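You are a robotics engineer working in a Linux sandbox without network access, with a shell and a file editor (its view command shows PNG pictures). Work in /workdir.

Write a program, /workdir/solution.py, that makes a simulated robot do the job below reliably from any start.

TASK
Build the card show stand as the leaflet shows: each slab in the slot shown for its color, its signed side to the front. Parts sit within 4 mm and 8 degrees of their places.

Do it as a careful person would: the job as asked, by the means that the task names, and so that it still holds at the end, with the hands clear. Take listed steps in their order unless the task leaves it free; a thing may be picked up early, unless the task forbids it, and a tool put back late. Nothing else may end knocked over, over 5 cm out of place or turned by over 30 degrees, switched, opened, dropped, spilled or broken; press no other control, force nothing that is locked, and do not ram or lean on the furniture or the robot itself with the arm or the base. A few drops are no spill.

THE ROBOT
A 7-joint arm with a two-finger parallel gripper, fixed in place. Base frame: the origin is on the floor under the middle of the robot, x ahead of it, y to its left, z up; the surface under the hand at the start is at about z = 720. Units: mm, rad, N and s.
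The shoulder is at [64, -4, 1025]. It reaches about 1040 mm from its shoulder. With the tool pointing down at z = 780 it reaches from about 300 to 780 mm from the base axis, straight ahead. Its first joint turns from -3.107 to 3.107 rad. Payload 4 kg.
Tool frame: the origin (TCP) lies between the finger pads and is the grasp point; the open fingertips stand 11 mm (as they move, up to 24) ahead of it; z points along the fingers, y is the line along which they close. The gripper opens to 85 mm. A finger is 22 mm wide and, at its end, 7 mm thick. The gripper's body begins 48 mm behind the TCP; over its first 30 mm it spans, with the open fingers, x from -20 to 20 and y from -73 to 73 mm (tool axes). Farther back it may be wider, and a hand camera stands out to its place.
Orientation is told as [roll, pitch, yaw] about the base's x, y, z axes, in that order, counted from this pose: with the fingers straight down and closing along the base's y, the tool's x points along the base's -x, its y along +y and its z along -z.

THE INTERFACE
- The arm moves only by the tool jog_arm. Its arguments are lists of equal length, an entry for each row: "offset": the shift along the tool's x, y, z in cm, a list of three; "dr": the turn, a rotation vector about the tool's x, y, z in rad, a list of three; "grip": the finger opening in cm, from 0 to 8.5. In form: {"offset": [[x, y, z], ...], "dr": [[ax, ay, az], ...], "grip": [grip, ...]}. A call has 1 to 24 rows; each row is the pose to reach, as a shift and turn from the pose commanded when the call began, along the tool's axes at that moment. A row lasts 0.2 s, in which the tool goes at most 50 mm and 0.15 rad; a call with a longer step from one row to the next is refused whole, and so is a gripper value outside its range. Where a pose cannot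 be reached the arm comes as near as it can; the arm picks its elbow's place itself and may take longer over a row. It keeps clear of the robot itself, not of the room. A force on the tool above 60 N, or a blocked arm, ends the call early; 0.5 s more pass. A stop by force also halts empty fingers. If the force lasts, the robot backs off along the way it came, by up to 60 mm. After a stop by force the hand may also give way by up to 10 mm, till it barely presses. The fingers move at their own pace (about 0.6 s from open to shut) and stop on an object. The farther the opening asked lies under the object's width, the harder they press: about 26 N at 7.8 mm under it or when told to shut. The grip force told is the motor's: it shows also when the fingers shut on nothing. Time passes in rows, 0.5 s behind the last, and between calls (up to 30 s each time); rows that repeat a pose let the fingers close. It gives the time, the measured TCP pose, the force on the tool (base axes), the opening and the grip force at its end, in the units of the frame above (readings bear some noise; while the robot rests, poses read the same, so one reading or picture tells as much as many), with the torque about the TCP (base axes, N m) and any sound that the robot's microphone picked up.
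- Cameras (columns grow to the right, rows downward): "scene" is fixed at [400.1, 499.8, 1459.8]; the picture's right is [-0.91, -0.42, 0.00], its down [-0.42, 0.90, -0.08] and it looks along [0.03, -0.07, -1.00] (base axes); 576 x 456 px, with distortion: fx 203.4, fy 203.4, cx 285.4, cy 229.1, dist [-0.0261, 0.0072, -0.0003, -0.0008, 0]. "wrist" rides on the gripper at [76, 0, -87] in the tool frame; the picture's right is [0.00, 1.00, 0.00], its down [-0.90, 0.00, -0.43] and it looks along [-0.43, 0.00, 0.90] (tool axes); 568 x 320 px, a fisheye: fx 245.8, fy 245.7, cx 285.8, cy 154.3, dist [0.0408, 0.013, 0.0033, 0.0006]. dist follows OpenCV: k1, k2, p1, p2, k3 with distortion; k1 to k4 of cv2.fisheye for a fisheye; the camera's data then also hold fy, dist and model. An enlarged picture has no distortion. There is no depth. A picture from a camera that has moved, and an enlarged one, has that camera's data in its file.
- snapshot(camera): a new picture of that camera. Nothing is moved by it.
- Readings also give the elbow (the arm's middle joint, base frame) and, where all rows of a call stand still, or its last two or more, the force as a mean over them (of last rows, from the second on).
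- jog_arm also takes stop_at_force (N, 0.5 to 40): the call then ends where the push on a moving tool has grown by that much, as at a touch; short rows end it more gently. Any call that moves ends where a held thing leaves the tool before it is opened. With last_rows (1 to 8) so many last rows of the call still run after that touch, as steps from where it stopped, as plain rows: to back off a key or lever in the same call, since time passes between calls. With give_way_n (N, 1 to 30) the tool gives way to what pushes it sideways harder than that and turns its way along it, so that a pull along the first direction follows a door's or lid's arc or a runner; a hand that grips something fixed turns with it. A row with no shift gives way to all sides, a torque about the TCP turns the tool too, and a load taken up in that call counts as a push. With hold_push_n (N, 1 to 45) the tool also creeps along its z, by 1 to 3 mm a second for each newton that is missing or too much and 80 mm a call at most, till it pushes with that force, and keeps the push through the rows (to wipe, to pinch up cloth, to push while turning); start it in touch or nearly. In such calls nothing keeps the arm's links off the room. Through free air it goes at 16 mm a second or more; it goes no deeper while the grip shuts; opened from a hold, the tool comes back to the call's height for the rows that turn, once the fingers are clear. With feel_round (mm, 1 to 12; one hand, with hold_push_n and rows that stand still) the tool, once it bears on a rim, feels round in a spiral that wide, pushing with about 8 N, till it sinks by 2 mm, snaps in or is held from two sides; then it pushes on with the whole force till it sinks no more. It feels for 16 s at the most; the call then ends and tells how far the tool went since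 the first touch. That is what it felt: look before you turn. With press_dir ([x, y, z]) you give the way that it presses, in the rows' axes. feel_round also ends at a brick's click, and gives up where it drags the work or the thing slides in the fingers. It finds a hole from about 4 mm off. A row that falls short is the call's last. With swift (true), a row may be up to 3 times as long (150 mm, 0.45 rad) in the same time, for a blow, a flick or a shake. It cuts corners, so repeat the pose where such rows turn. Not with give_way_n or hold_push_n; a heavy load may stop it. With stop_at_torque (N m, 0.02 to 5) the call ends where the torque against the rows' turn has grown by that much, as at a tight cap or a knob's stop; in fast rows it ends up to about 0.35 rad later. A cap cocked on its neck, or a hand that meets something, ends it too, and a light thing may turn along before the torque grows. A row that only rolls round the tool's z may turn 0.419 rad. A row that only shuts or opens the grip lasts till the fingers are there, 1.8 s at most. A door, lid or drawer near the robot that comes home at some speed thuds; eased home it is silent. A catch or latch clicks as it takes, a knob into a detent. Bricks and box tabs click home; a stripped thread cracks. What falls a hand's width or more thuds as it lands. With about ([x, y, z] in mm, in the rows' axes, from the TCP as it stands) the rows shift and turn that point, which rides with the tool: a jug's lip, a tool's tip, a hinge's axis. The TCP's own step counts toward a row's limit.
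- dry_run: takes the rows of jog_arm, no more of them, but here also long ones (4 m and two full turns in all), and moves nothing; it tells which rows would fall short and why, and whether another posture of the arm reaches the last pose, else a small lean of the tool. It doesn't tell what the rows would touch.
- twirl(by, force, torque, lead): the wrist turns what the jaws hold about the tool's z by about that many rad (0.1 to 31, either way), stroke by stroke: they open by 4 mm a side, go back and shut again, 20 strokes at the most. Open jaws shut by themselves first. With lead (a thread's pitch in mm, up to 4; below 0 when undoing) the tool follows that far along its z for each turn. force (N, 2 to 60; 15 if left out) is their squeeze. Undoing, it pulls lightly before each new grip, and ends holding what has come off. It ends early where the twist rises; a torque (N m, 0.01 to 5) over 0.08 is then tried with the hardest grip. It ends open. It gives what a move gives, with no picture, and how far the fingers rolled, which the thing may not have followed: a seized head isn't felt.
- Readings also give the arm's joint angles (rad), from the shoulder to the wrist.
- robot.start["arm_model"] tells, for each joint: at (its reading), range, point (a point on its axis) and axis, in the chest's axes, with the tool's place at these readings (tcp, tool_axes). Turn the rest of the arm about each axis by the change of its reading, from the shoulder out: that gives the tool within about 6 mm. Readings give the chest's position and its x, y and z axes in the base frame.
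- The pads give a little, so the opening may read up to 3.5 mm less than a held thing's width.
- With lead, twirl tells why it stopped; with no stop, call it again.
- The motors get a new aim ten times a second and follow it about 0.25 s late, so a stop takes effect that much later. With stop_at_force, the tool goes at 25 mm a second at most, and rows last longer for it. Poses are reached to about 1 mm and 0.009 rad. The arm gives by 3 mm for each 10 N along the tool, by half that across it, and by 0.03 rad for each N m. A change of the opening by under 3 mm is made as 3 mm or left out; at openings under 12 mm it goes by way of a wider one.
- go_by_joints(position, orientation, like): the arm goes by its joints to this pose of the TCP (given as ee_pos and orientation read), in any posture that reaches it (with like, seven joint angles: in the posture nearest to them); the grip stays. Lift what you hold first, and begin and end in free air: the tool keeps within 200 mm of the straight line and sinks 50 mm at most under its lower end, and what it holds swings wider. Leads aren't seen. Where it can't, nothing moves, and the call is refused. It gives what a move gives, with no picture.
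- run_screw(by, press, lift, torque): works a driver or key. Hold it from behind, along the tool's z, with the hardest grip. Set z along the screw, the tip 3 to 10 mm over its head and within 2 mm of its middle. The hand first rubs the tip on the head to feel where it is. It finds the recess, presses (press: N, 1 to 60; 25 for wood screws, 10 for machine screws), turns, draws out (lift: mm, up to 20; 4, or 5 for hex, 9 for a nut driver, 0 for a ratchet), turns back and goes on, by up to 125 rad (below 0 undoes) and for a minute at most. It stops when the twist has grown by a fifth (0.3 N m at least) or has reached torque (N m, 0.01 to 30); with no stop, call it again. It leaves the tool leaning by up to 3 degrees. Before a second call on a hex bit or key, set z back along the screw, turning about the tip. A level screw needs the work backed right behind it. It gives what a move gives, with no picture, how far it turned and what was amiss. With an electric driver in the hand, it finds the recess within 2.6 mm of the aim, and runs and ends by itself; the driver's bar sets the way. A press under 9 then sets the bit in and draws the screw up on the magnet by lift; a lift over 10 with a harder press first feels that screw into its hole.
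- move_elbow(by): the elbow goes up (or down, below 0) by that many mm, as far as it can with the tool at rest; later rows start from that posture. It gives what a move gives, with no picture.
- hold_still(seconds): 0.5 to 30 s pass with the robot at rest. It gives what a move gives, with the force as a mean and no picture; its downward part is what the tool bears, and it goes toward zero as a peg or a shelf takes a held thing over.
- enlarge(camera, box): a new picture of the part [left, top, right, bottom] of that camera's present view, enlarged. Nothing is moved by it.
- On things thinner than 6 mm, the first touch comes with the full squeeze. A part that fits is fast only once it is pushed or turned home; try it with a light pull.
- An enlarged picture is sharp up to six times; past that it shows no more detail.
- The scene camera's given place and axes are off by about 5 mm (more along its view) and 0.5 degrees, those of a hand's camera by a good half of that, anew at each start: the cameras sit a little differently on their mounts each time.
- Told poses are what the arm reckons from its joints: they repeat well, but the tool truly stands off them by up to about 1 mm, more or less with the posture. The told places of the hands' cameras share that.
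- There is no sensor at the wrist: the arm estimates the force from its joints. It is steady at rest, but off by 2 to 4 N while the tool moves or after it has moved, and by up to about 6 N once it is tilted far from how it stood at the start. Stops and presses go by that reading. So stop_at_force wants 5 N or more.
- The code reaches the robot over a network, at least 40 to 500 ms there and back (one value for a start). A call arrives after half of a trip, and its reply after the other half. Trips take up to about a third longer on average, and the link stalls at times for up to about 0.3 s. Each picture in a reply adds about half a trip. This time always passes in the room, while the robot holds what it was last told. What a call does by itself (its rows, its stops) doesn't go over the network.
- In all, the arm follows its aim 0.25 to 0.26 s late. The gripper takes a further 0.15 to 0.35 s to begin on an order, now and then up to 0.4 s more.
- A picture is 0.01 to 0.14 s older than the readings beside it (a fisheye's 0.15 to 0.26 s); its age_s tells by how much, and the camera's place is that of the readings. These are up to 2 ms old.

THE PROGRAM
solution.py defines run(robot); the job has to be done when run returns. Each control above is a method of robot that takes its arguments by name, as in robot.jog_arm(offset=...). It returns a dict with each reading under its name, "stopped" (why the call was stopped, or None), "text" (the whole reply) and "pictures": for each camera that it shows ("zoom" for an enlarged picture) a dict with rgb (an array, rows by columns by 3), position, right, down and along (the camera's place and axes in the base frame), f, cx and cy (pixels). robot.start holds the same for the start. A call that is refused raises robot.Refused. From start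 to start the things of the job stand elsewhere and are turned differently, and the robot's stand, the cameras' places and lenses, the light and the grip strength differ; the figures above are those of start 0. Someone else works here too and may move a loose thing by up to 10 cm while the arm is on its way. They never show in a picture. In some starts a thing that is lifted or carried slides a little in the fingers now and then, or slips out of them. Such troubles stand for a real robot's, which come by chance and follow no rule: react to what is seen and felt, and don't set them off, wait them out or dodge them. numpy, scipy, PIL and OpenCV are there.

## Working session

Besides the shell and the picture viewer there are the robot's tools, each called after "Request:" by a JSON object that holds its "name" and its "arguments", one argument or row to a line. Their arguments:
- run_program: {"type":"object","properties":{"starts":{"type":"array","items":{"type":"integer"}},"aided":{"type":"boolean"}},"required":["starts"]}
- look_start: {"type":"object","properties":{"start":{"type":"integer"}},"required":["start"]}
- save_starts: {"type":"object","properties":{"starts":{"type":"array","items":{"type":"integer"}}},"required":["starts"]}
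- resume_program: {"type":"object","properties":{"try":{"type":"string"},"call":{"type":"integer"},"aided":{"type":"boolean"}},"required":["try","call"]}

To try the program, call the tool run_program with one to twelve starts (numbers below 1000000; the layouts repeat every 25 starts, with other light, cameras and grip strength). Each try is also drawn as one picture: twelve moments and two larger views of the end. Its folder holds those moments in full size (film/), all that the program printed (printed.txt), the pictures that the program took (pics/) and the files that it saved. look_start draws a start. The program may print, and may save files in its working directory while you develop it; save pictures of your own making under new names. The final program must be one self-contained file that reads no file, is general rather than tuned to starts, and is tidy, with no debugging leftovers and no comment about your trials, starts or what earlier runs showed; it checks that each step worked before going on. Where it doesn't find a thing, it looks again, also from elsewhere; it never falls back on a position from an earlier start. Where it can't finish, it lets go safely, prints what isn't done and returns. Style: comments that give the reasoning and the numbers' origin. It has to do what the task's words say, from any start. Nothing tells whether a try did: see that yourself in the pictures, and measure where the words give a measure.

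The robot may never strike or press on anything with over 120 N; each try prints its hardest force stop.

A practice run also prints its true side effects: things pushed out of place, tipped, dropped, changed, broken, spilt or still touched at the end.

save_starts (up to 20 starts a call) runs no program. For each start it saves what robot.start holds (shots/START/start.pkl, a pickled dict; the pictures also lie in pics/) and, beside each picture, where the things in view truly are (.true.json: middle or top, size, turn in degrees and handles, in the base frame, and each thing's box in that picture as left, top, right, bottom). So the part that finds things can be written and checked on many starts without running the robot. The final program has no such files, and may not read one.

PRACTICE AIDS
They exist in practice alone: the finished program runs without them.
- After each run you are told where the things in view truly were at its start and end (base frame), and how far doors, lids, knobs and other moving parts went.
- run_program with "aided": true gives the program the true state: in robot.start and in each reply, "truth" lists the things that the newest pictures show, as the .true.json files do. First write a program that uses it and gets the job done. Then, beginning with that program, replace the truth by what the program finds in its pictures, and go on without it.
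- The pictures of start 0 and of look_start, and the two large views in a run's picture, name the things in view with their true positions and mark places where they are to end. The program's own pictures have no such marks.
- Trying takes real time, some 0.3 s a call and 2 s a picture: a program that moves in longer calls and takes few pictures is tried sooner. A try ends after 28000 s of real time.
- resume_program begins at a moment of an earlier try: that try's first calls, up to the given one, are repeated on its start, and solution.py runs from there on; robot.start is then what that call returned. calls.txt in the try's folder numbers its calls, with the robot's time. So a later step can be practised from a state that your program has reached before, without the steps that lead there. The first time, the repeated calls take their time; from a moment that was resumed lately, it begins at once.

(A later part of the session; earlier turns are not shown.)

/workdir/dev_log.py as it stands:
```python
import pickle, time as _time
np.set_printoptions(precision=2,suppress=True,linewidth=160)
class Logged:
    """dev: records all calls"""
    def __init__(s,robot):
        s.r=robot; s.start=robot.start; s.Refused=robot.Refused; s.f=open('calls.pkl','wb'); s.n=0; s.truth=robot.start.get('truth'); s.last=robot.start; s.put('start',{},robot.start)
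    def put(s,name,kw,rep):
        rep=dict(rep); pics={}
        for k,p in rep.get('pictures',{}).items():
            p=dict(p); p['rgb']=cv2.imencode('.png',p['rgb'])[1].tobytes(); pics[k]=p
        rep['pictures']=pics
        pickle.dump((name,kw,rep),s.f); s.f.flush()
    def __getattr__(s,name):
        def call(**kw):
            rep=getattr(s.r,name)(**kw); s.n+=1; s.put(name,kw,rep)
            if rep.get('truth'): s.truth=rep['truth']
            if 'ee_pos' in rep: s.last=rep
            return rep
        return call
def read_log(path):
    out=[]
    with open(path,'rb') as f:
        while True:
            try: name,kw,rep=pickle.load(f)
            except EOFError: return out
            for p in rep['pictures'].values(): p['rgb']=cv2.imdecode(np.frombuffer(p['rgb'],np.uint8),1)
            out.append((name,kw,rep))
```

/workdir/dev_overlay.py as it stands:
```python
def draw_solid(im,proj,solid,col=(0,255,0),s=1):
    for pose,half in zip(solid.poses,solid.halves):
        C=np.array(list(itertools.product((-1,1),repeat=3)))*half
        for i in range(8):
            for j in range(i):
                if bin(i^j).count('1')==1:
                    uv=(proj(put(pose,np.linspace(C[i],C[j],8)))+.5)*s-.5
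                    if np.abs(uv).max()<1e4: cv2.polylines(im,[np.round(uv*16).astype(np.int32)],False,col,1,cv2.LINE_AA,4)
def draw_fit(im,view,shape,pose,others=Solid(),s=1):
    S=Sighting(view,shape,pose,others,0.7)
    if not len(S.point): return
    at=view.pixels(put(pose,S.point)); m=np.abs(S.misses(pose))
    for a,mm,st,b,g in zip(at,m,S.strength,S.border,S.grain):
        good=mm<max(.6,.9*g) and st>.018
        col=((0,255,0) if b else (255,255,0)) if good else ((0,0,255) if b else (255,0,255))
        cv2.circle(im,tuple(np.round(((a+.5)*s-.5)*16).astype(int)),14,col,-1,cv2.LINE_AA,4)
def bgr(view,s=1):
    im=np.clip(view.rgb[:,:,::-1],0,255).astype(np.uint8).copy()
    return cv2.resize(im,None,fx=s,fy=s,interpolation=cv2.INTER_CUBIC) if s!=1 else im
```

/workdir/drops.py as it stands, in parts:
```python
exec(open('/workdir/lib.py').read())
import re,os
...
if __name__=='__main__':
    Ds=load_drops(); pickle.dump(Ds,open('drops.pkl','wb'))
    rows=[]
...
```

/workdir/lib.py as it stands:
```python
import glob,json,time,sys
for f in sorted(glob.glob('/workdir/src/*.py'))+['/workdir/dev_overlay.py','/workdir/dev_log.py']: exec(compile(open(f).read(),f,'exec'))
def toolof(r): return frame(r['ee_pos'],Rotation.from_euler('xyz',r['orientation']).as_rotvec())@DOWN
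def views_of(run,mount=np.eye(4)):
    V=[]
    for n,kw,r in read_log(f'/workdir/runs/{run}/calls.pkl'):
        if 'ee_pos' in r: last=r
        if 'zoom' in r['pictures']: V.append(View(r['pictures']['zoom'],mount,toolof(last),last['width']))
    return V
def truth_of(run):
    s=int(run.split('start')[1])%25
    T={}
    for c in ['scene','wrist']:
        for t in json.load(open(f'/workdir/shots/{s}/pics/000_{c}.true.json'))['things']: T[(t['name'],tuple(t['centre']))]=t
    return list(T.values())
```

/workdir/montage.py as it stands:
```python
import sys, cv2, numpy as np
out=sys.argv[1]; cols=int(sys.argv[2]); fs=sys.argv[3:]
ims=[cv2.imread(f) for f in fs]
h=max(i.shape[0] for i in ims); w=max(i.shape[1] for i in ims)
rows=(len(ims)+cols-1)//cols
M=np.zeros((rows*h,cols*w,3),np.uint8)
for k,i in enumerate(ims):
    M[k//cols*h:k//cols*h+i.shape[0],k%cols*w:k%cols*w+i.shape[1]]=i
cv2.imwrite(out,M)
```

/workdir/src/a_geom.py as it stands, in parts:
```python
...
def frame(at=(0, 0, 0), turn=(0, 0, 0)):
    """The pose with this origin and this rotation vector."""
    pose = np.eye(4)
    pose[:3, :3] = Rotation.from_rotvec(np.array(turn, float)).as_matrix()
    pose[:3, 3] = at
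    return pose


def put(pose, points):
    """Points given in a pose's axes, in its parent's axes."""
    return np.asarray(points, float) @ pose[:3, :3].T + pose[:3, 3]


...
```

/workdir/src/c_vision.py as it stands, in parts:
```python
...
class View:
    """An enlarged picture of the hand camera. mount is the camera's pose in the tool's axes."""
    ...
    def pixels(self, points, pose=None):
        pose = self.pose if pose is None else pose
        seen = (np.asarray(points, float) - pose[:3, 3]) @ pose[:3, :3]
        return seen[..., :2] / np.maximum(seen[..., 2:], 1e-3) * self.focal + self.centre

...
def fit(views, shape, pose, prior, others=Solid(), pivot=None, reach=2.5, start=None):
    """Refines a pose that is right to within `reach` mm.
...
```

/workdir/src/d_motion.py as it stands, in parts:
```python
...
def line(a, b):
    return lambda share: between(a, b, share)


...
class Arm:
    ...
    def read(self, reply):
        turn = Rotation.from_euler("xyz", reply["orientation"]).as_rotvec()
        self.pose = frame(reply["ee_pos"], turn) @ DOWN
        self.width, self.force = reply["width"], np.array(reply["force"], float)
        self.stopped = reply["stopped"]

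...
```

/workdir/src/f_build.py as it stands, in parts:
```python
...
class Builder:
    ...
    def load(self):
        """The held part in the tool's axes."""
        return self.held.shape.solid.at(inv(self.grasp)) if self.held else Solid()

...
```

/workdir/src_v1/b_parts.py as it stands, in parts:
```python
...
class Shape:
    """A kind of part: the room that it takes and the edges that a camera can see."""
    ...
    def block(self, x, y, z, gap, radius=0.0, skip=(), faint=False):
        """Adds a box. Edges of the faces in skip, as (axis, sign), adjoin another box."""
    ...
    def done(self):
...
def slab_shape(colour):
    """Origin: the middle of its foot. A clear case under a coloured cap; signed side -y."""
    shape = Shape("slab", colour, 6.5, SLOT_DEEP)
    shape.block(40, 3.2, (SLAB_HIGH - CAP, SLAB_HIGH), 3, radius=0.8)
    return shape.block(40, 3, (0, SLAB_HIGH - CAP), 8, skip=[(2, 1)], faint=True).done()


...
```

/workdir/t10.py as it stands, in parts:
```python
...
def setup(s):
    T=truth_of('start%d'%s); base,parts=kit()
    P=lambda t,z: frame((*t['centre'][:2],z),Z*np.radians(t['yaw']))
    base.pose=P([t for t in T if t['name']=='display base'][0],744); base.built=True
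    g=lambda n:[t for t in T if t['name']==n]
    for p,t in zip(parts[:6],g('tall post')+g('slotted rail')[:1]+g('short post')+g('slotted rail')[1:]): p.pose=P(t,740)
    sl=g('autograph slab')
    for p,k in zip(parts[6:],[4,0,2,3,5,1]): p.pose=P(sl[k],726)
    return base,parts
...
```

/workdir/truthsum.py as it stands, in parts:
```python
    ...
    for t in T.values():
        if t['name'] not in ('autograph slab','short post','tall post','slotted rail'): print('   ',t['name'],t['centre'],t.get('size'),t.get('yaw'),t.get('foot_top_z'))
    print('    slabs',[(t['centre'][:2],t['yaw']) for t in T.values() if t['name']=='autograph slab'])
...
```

View /workdir/pics/d0.jpg

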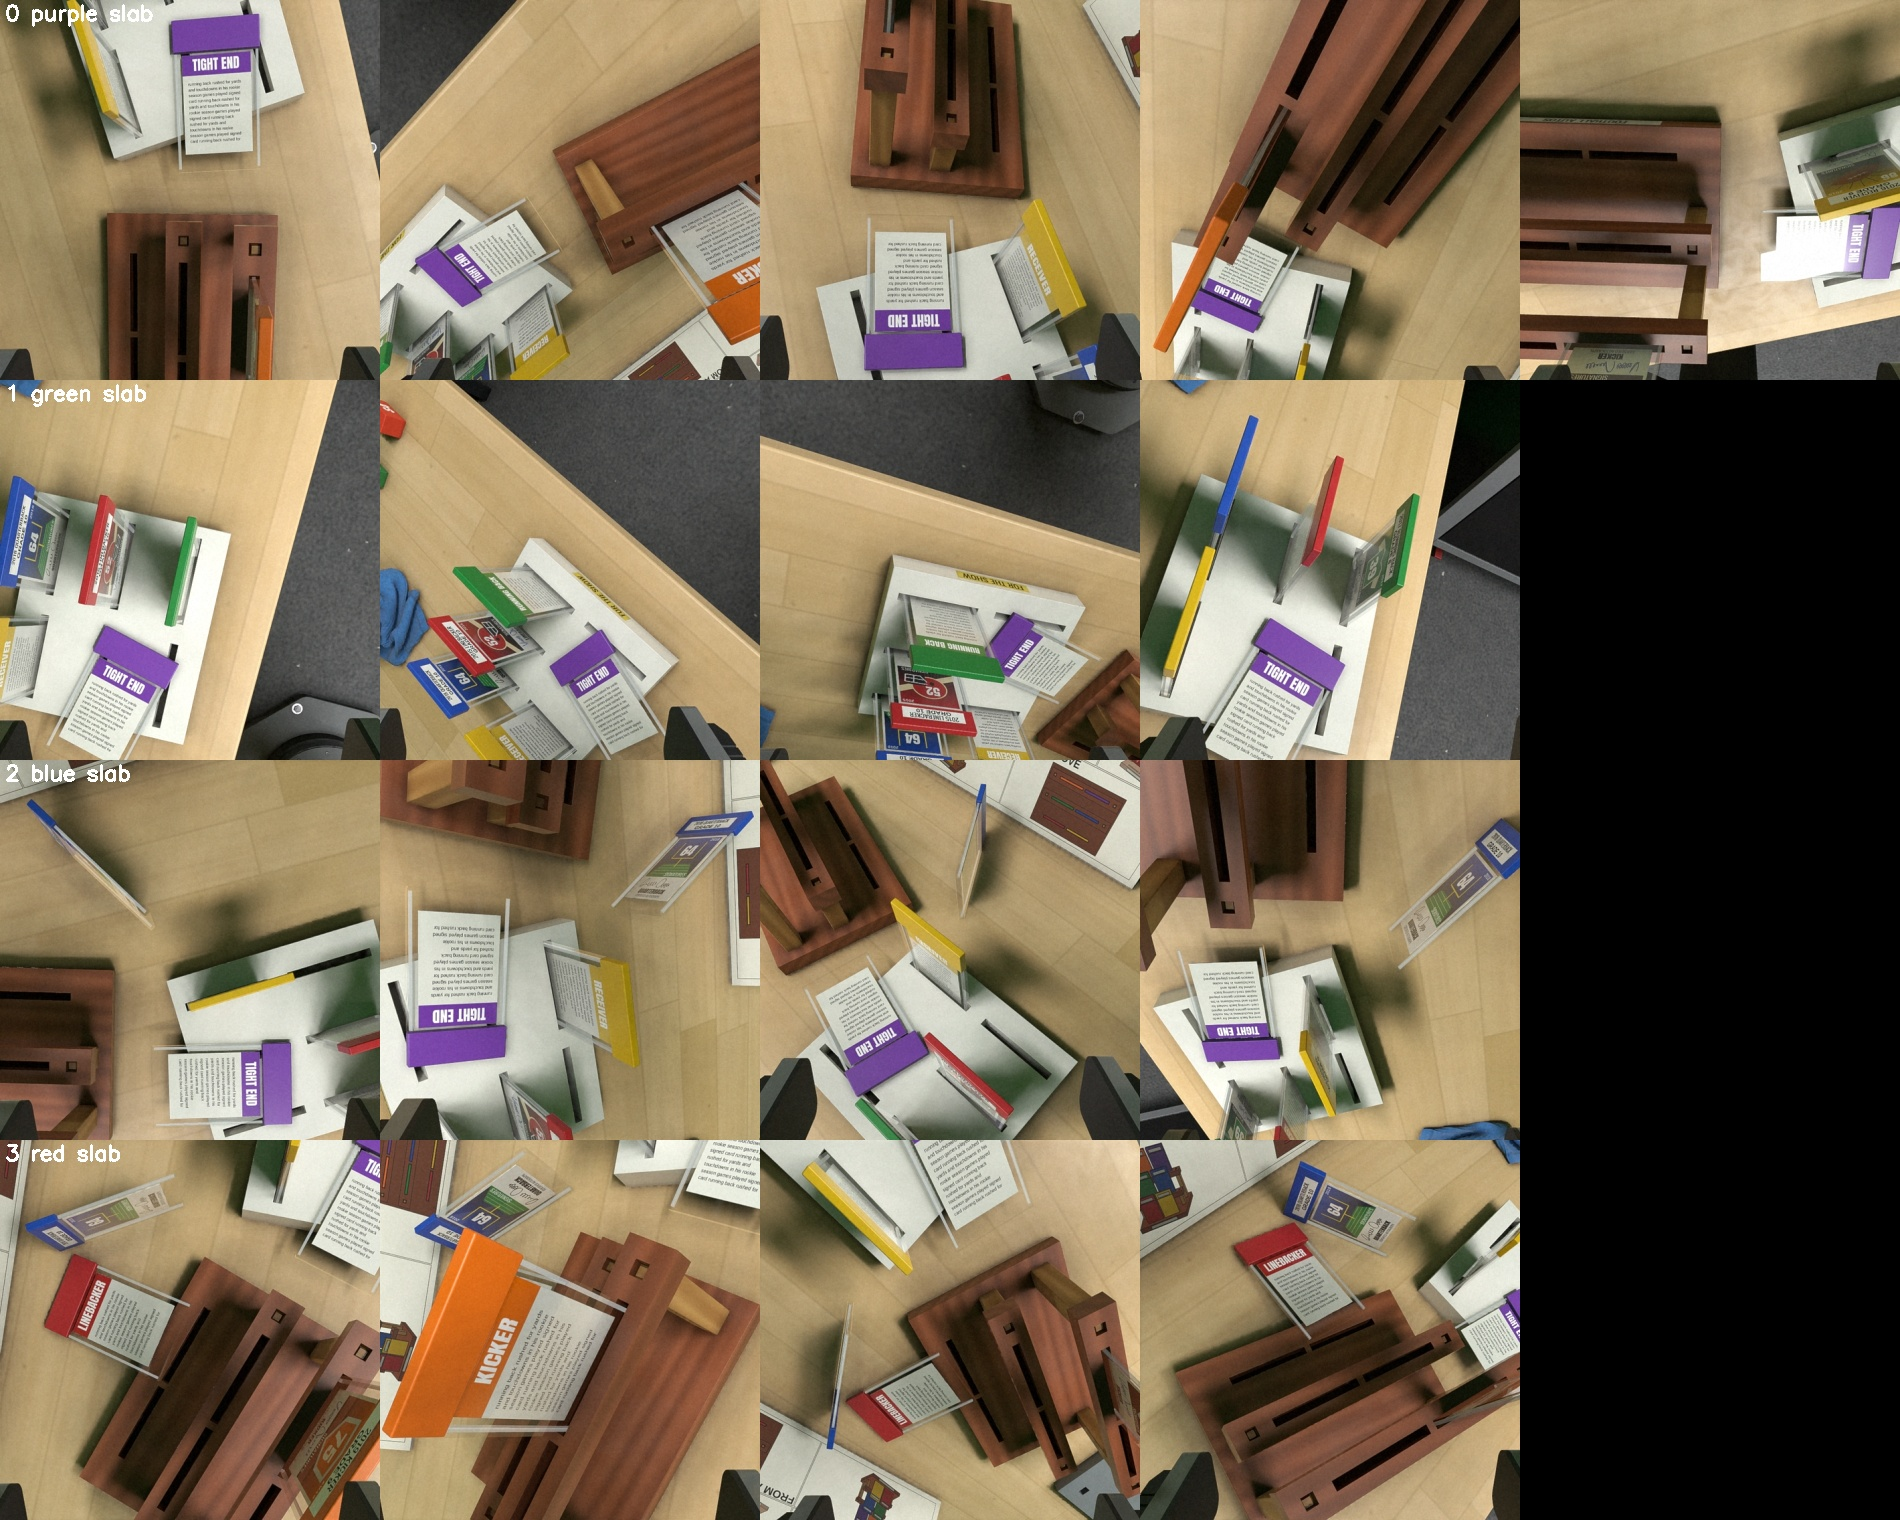

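View /workdir/pics/d1.jpg

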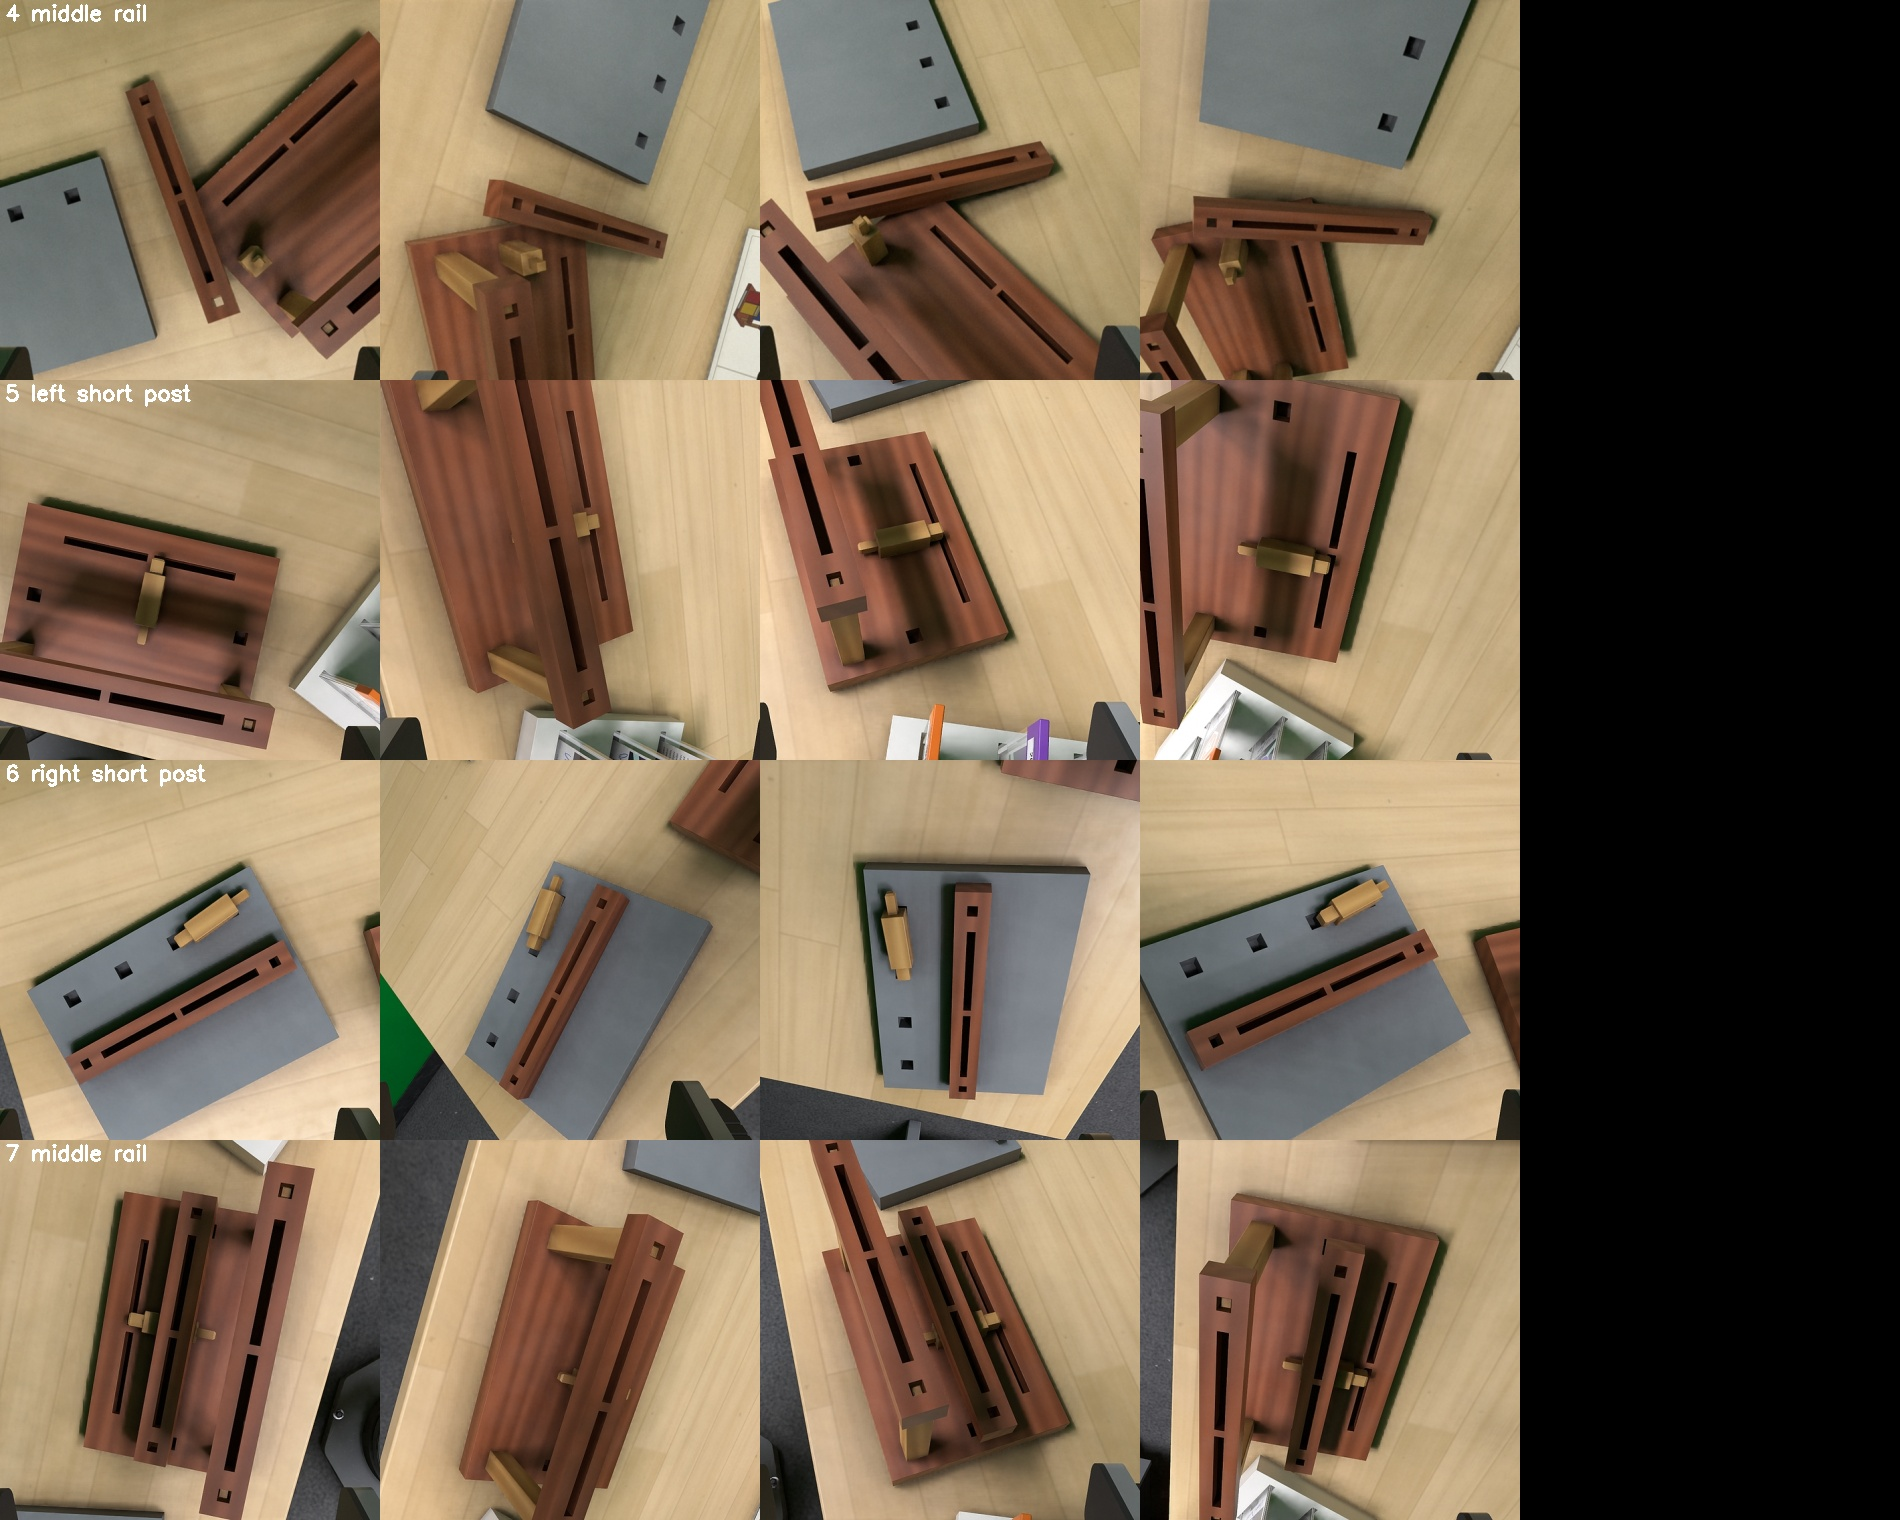

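View /workdir/pics/d2.jpg

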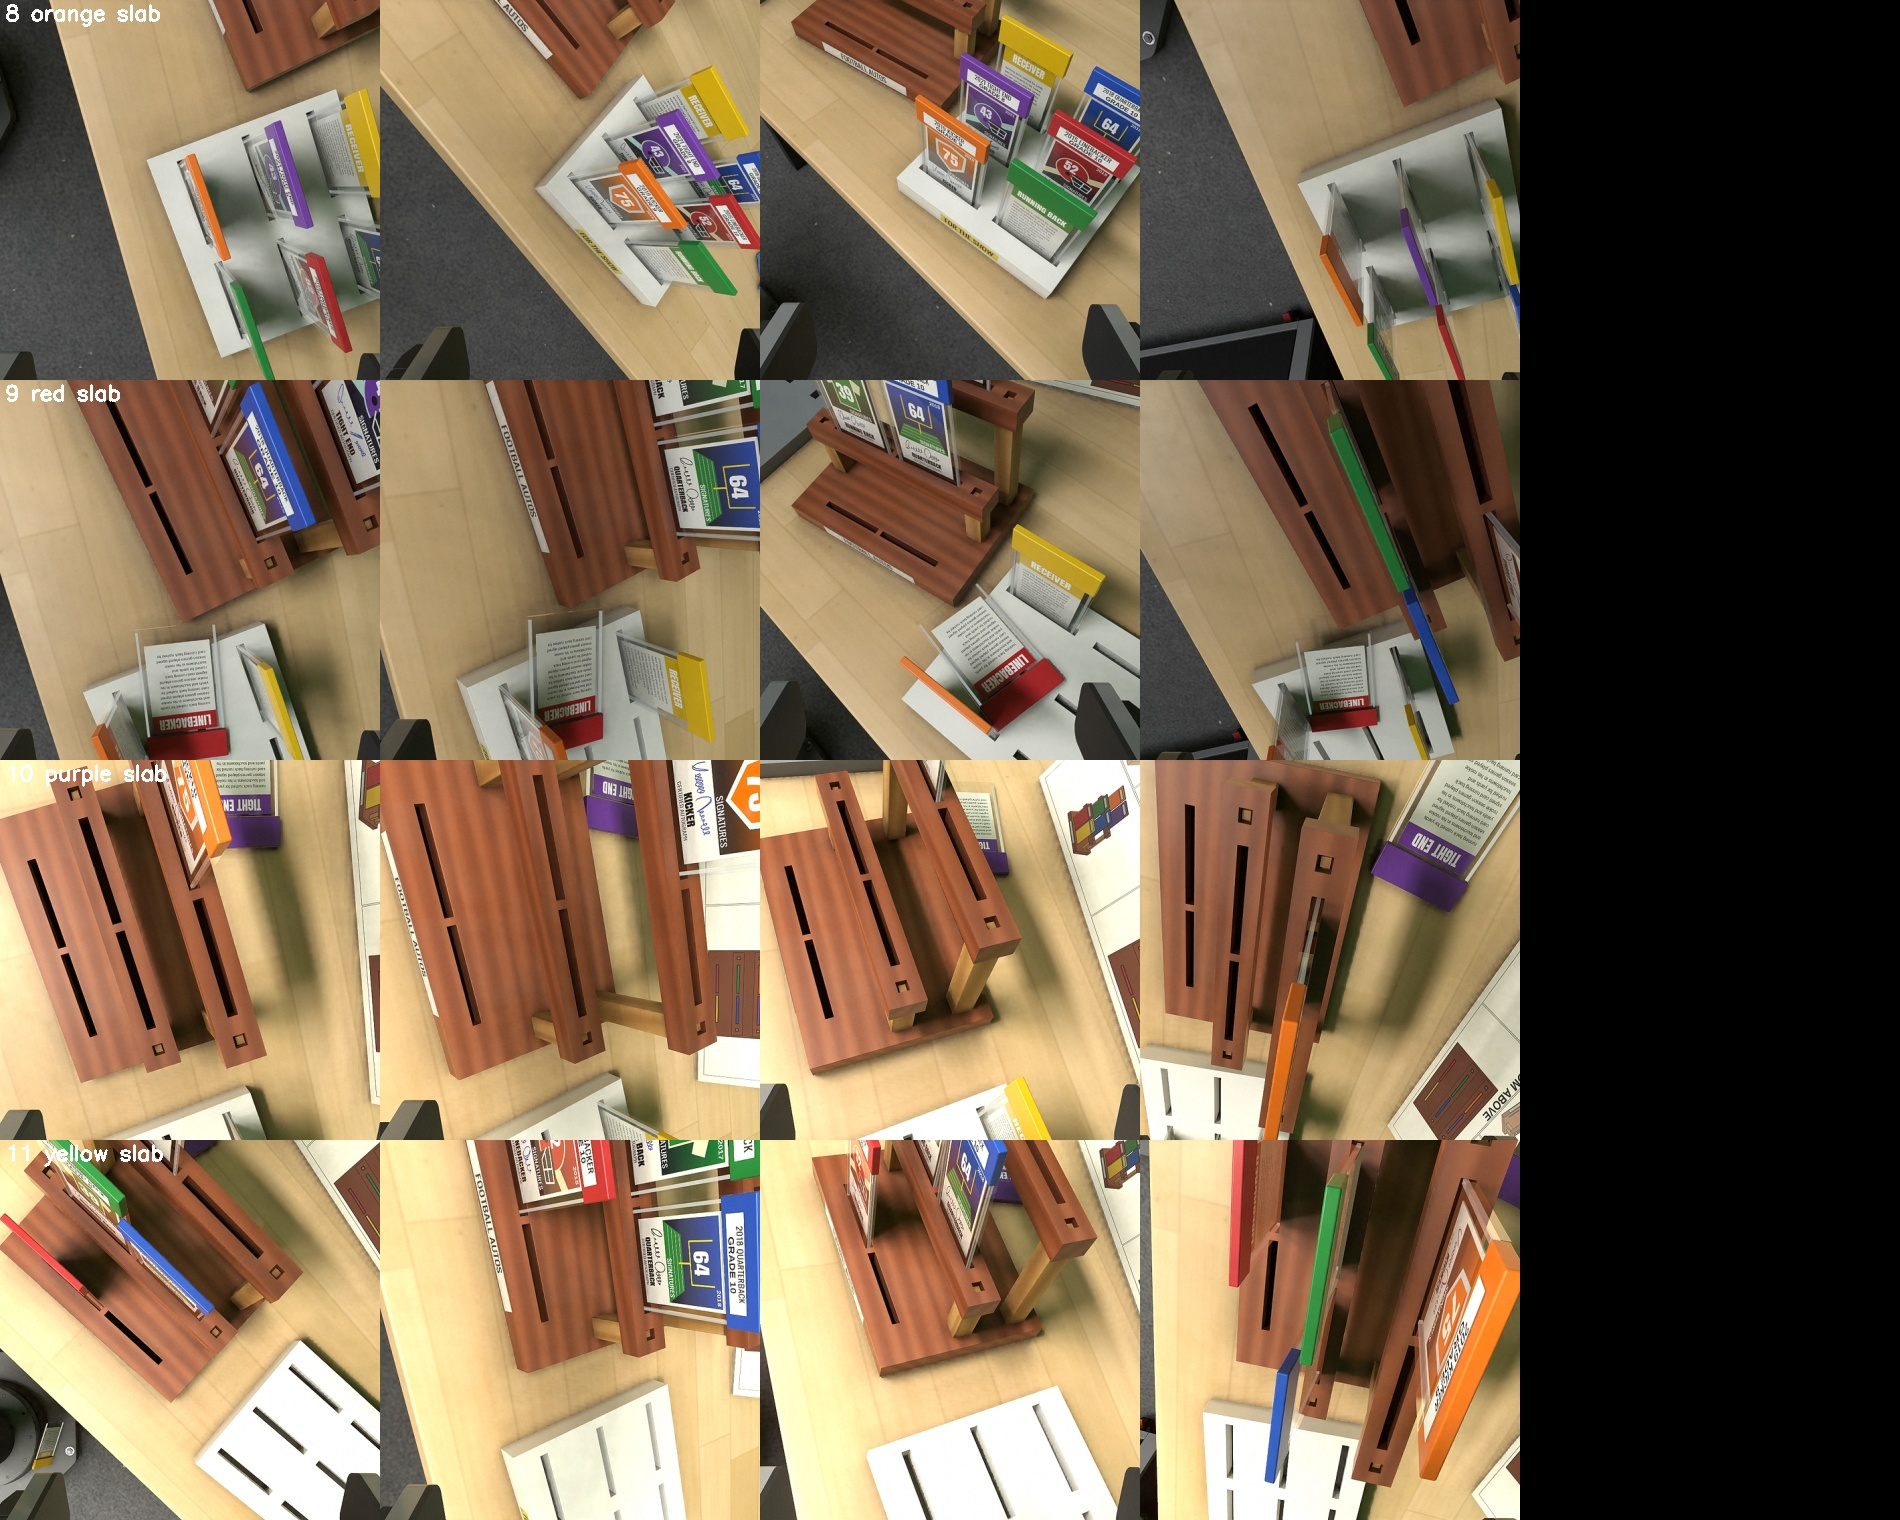

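```bash
cd /workdir && cat runs/016_start27/printed.txt | cut -c1-1500; tail -4 runs/016_start33/trace.txt | cut -c1-300; ls runs/016_start27/film runs/016_start33 | tr '\n' ' '; python3 montage.py pics/m.png 3 runs/016_start27/ov_092_see_loose.jpg $(ls runs/016_start33/ov_*see_loose.jpg | tail -1) $(ls runs/016_start27/film/* | tail -1)
```

```text
  221 #94 TROUBLE in pick the fingers met something on the way to the top rail [] w 50.4 F [-2.8, 0.1, 2.0] stopped in row 12: the force on the tool
ENDED the fingers met something on the way to the top rail
  221 #94 done, real 395 s, cpu 45 s
  172 #70 insert off [-0.4 -0.6  0.4] F [ 2.2 -0.7  1.6] None 
  175 #73 see_built right tall post [-0.1 -0.6 -0.1] [-1 -1  3] [1.0]
  182 #76 TROUBLE in see_loose the top rail is not where it was [np.float64(0.04), np.float64(0.24)] w 50.0 F [2.2, -0.6, 2.0] 
  182 #76 done, real 341 s, cpu 36 s
runs/016_start27/film: 00_0s.png 01_12s.png 02_25s.png 03_47s.png 04_87s.png 05_99s.png 06_119s.png 07_134s.png 08_151s.png 09_180s.png 10_201s.png 11_221s.png  runs/016_start33: calls.pkl calls.txt film film.png ov_024_calibrate.jpg ov_027_read_labels.jpg ov_030_see_loose.jpg ov_039_see_joint.jpg ov_041_see_joint.jpg ov_049_see_built.jpg ov_053_see_loose.jpg ov_063_see_joint.jpg ov_065_see_joint.jpg ov_073_see_built.jpg ov_076_see_loose.jpg pics printed.txt solution.py trace.txt 
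```

View /workdir/pics/m.png

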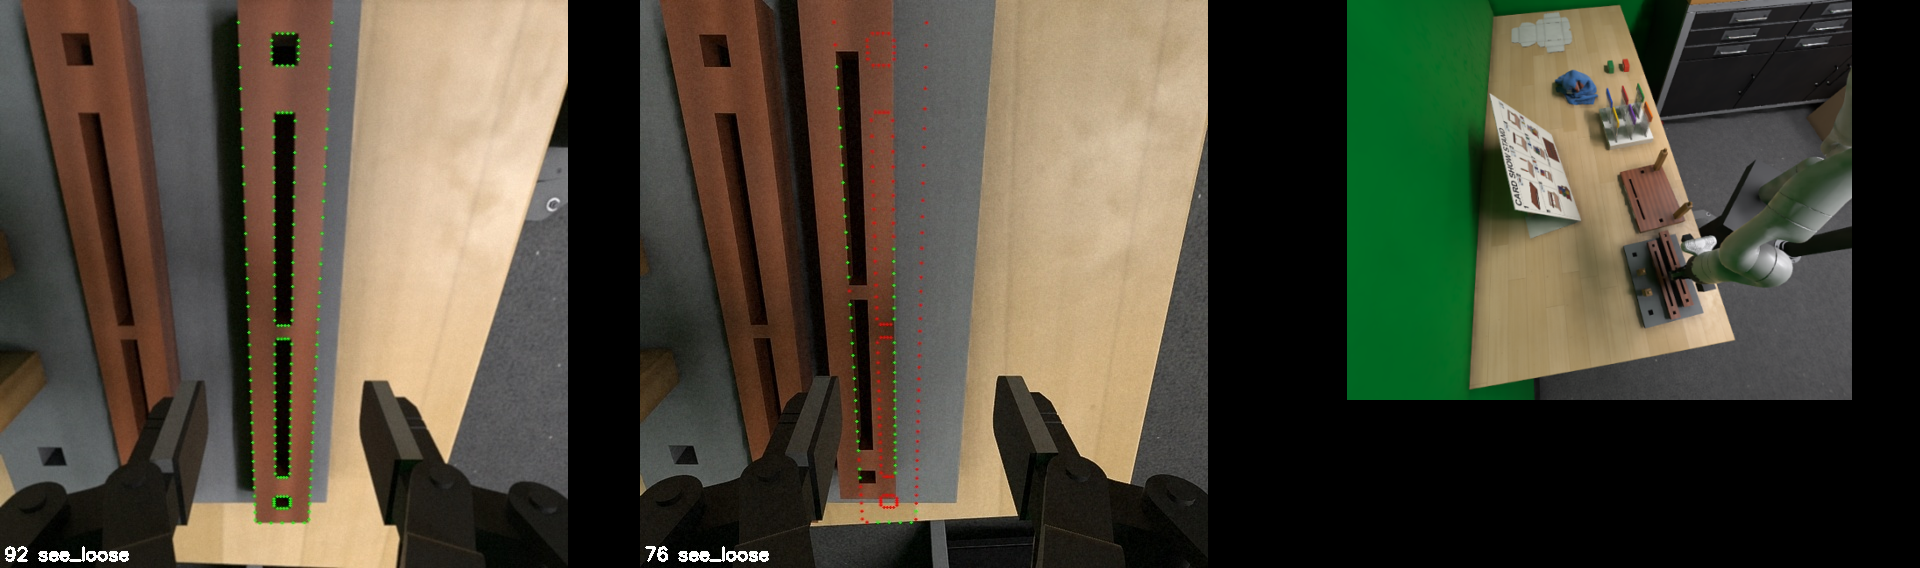

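```bash
cd /workdir && cp -r src src_v2 && cat > t23.py <<'E'
exec(open('/workdir/lib.py').read())
Ds=pickle.load(open('drops.pkl','rb'))
for i,D in enumerate(Ds):
    kind={'slab':'autograph slab','rail':'slotted rail'}.get(D['name'].split()[-1],' '.join(D['name'].split()[1:]))
    known=[put(p,(0,0,0)) for n,(p,b) in D['poses'].items() if p is not None]
    print(i,D['name'],[(t['centre'],t['yaw'],t['tilt'],t['foot_top_z']) for t in D['truth'].values() if t['name']==kind and (t['tilt']>2 or 'rail' in kind)])
print({t['name'] for D in Ds for t in D['truth'].values()})
print([t for t in Ds[11]['truth'].values() if 'slab' not in t['name'] and 'post' not in t['name']])
def ortho(view,pose,xs,ys,s=6):
    gx,gy=np.meshgrid(np.arange(*xs,1/s),np.arange(*ys,1/s))
    px=view.pixels(put(pose,np.stack([gx,gy,0*gx],-1))).astype(np.float32)
    return cv2.remap(bgr(view),px[...,0],px[...,1],cv2.INTER_CUBIC)
D=Ds[11]; V=[View(p,D['mount'],t,w,D['gain']) for p,t,w in D['pics']]
L=read_log('runs/016_start35/calls.pkl')
print(open('runs/016_start35/trace.txt').read().split('\n')[1])
E
python3 t23.py
```

```text
0 purple slab [([481.0, 134.0, 751.0], 32.0, 90, [748.0, 754.0])]
1 green slab [([481.0, 134.0, 751.0], 32.0, 90, [748.0, 754.0])]
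2 blue slab [([597.0, 337.0, 760.0], -158.0, 90, [720.0, 800.0]), ([481.0, 134.0, 751.0], 32.0, 90, [748.0, 754.0])]
3 red slab [([522.0, 385.0, 738.0], 125.0, 101, [720.0, 755.0]), ([598.0, 337.0, 760.0], -156.0, 90, [720.0, 800.0]), ([481.0, 134.0, 751.0], 32.0, 90, [748.0, 754.0])]
4 middle rail [([439.0, 283.0, 870.0], -17.0, 0, [859.0, 881.0]), ([373.0, 455.0, 755.0], -130.0, 12, [720.0, 789.0])]
5 left short post [([459.0, 332.0, 754.0], -52.0, 90, [744.0, 764.0])]
6 right short post [([459.0, 332.0, 754.0], -52.0, 90, [744.0, 764.0]), ([340.0, 609.0, 750.0], -41.0, 90, [740.0, 760.0])]
7 middle rail [([403.0, 283.0, 870.0], -42.0, 0, [859.0, 881.0]), ([449.0, 331.0, 775.0], 138.0, 0, [764.0, 786.0])]
8 orange slab []
9 red slab [([647.0, 191.0, 751.0], 37.0, 90, [748.0, 754.0]), ([621.0, 130.0, 794.0], -39.0, 4, [726.0, 862.0])]
10 purple slab [([455.0, 492.0, 723.0], 34.0, 90, [720.0, 726.0])]
11 yellow slab [([157.0, -33.0, 84.0], -18.0, 90, [46.0, 123.0]), ([467.0, 272.0, 869.0], -42.0, 5, [801.0, 937.0]), ([455.0, 492.0, 723.0], 34.0, 90, [720.0, 726.0])]
12 left tall post [([555.0, 465.0, 730.0], -111.0, 90, [720.0, 740.0])]
{'card show stand leaflet', 'autograph slab', 'red price sign', 'sorting block', 'tall post', 'blue t-shirt', 'short post', 'display base', 'foam block', 'slotted rail'}
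[{'name': 'display base', 'centre': [437.0, 305.0, 732.0], 'size': [250.0, 170.0, 24.0], 'yaw': -42.0, 'tilt': 0, 'foot_top_z': [720.0, 744.0]}, {'name': 'slotted rail', 'centre': [475.0, 348.0, 870.0], 'size': [238.0, 30.0, 22.0], 'yaw': 138.0, 'tilt': 0, 'foot_top_z': [859.0, 881.0]}, {'name': 'slotted rail', 'centre': [437.0, 305.0, 805.0], 'size': [238.0, 30.0, 22.0], 'yaw': 138.0, 'tilt': 0, 'foot_top_z': [794.0, 816.0]}, {'name': 'sorting block', 'centre': [645.0, 94.0, 734.0], 'size': [210.0, 190.0, 28.0], 'yaw': -39.0, 'tilt': 0, 'foot_top_z': [720.0, 748.0]}, {'name': 'card show stand leaflet', 'centre': [700.0, 510.0, 853.0], 'size': [420.0, 193.0, 265.0], 'yaw': -51.0, 'tilt': 0, 'foot_top_z': [720.0, 985.0]}]
   76 #27 survey lep:312,546,740/44 rip:192,680,740/43 tor:153,524,740/132 lep:272,591,740/40 rip:232,635,740/42 mir:204,570,740/132 ors:563,77,726/-40 pus:604,127,726/-40 grs:643,11,726/140 bls:725,111,726/-39 res:684,61,726/-40 yes:645,177,726/140 
```

```bash
cd /workdir && cat > t24.py <<'E'
exec(open('/workdir/lib.py').read())
Ds=pickle.load(open('drops.pkl','rb'))
print([t for D in Ds for t in D['truth'].values() if 'sign' in t['name']][:3])
def ortho(view,pose,xs,ys,s=6):
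    gx,gy=np.meshgrid(np.arange(*xs,1/s),np.arange(*ys,1/s))
    px=view.pixels(put(pose,np.stack([gx,gy,0*gx],-1))).astype(np.float32)
    im=cv2.remap(bgr(view),px[...,0],px[...,1],cv2.INTER_CUBIC)
    for x in range(int(np.ceil(xs[0]/10))*10,xs[1],10): cv2.line(im,(int((x-xs[0])*s),0),(int((x-xs[0])*s),12),(0,0,255),1); cv2.putText(im,str(x),(int((x-xs[0])*s)-10,24),0,.4,(0,0,255))
    for y in range(int(np.ceil(ys[0]/10))*10,ys[1],10): cv2.line(im,(0,int((y-ys[0])*s)),(12,int((y-ys[0])*s)),(0,0,255),1); cv2.putText(im,str(y),(14,int((y-ys[0])*s)+4),0,.4,(0,0,255))
    return im
D=Ds[0]; V=[View(p,D['mount'],t,w,D['gain']) for p,t,w in D['pics']]
sh=slab_shape('purple'); best=[]
for a in (0,np.pi):
  for b in (1,-1):
    P=frame((481,134,751),Z*(np.radians(32)+a))@frame(turn=X*b*np.pi/2)@frame(-Z*68)
    best.append(fit(V[:3],sh,P,[2,1,2,.005,.03,.005],reach=3))
P=max(best,key=lambda f:f[1])[0]; print([b[1] for b in best],P)
a=ortho(V[2],P@frame(turn=X*np.pi/2),(-55,55),(-10,150))
D=Ds[11]; V=[View(p,D['mount'],t,w,D['gain']) for p,t,w in D['pics']]
rack=Shape('base','oak').block(105,95,(-28,0),9,skip=[(2,-1)]).done()
R,m=fit(V[:1],rack,frame((645,94,748),Z*np.radians(-39)),[3,3,.1,0,0,.02],reach=3);print(R,m)
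b=ortho(V[0],R,(-115,115),(-20,110),6)
b=np.vstack([b,np.zeros((a.shape[0]-b.shape[0],b.shape[1],3),np.uint8)])
cv2.imwrite('pics/m.png',np.hstack([a,b]))
E
python3 t24.py
```

```text
[{'name': 'red price sign', 'centre': [806.0, -255.0, 737.0], 'size': [54.0, 26.0, 34.0], 'yaw': -45.0, 'tilt': 0, 'foot_top_z': [720.0, 754.0]}]
[np.float64(0.8303538246814774), np.float64(0.4399856262968798), np.float64(0.4399856262968798), np.float64(0.8303538246814774)] [[  0.86   0.     0.52 445.58]
 [  0.52   0.    -0.86 192.51]
 [ -0.     1.     0.   751.62]
 [  0.     0.     0.     1.  ]]
[[  0.77   0.64   0.   644.13]
 [ -0.64   0.77   0.    93.15]
 [  0.     0.     1.   747.97]
 [  0.     0.     0.     1.  ]] 1.0
```

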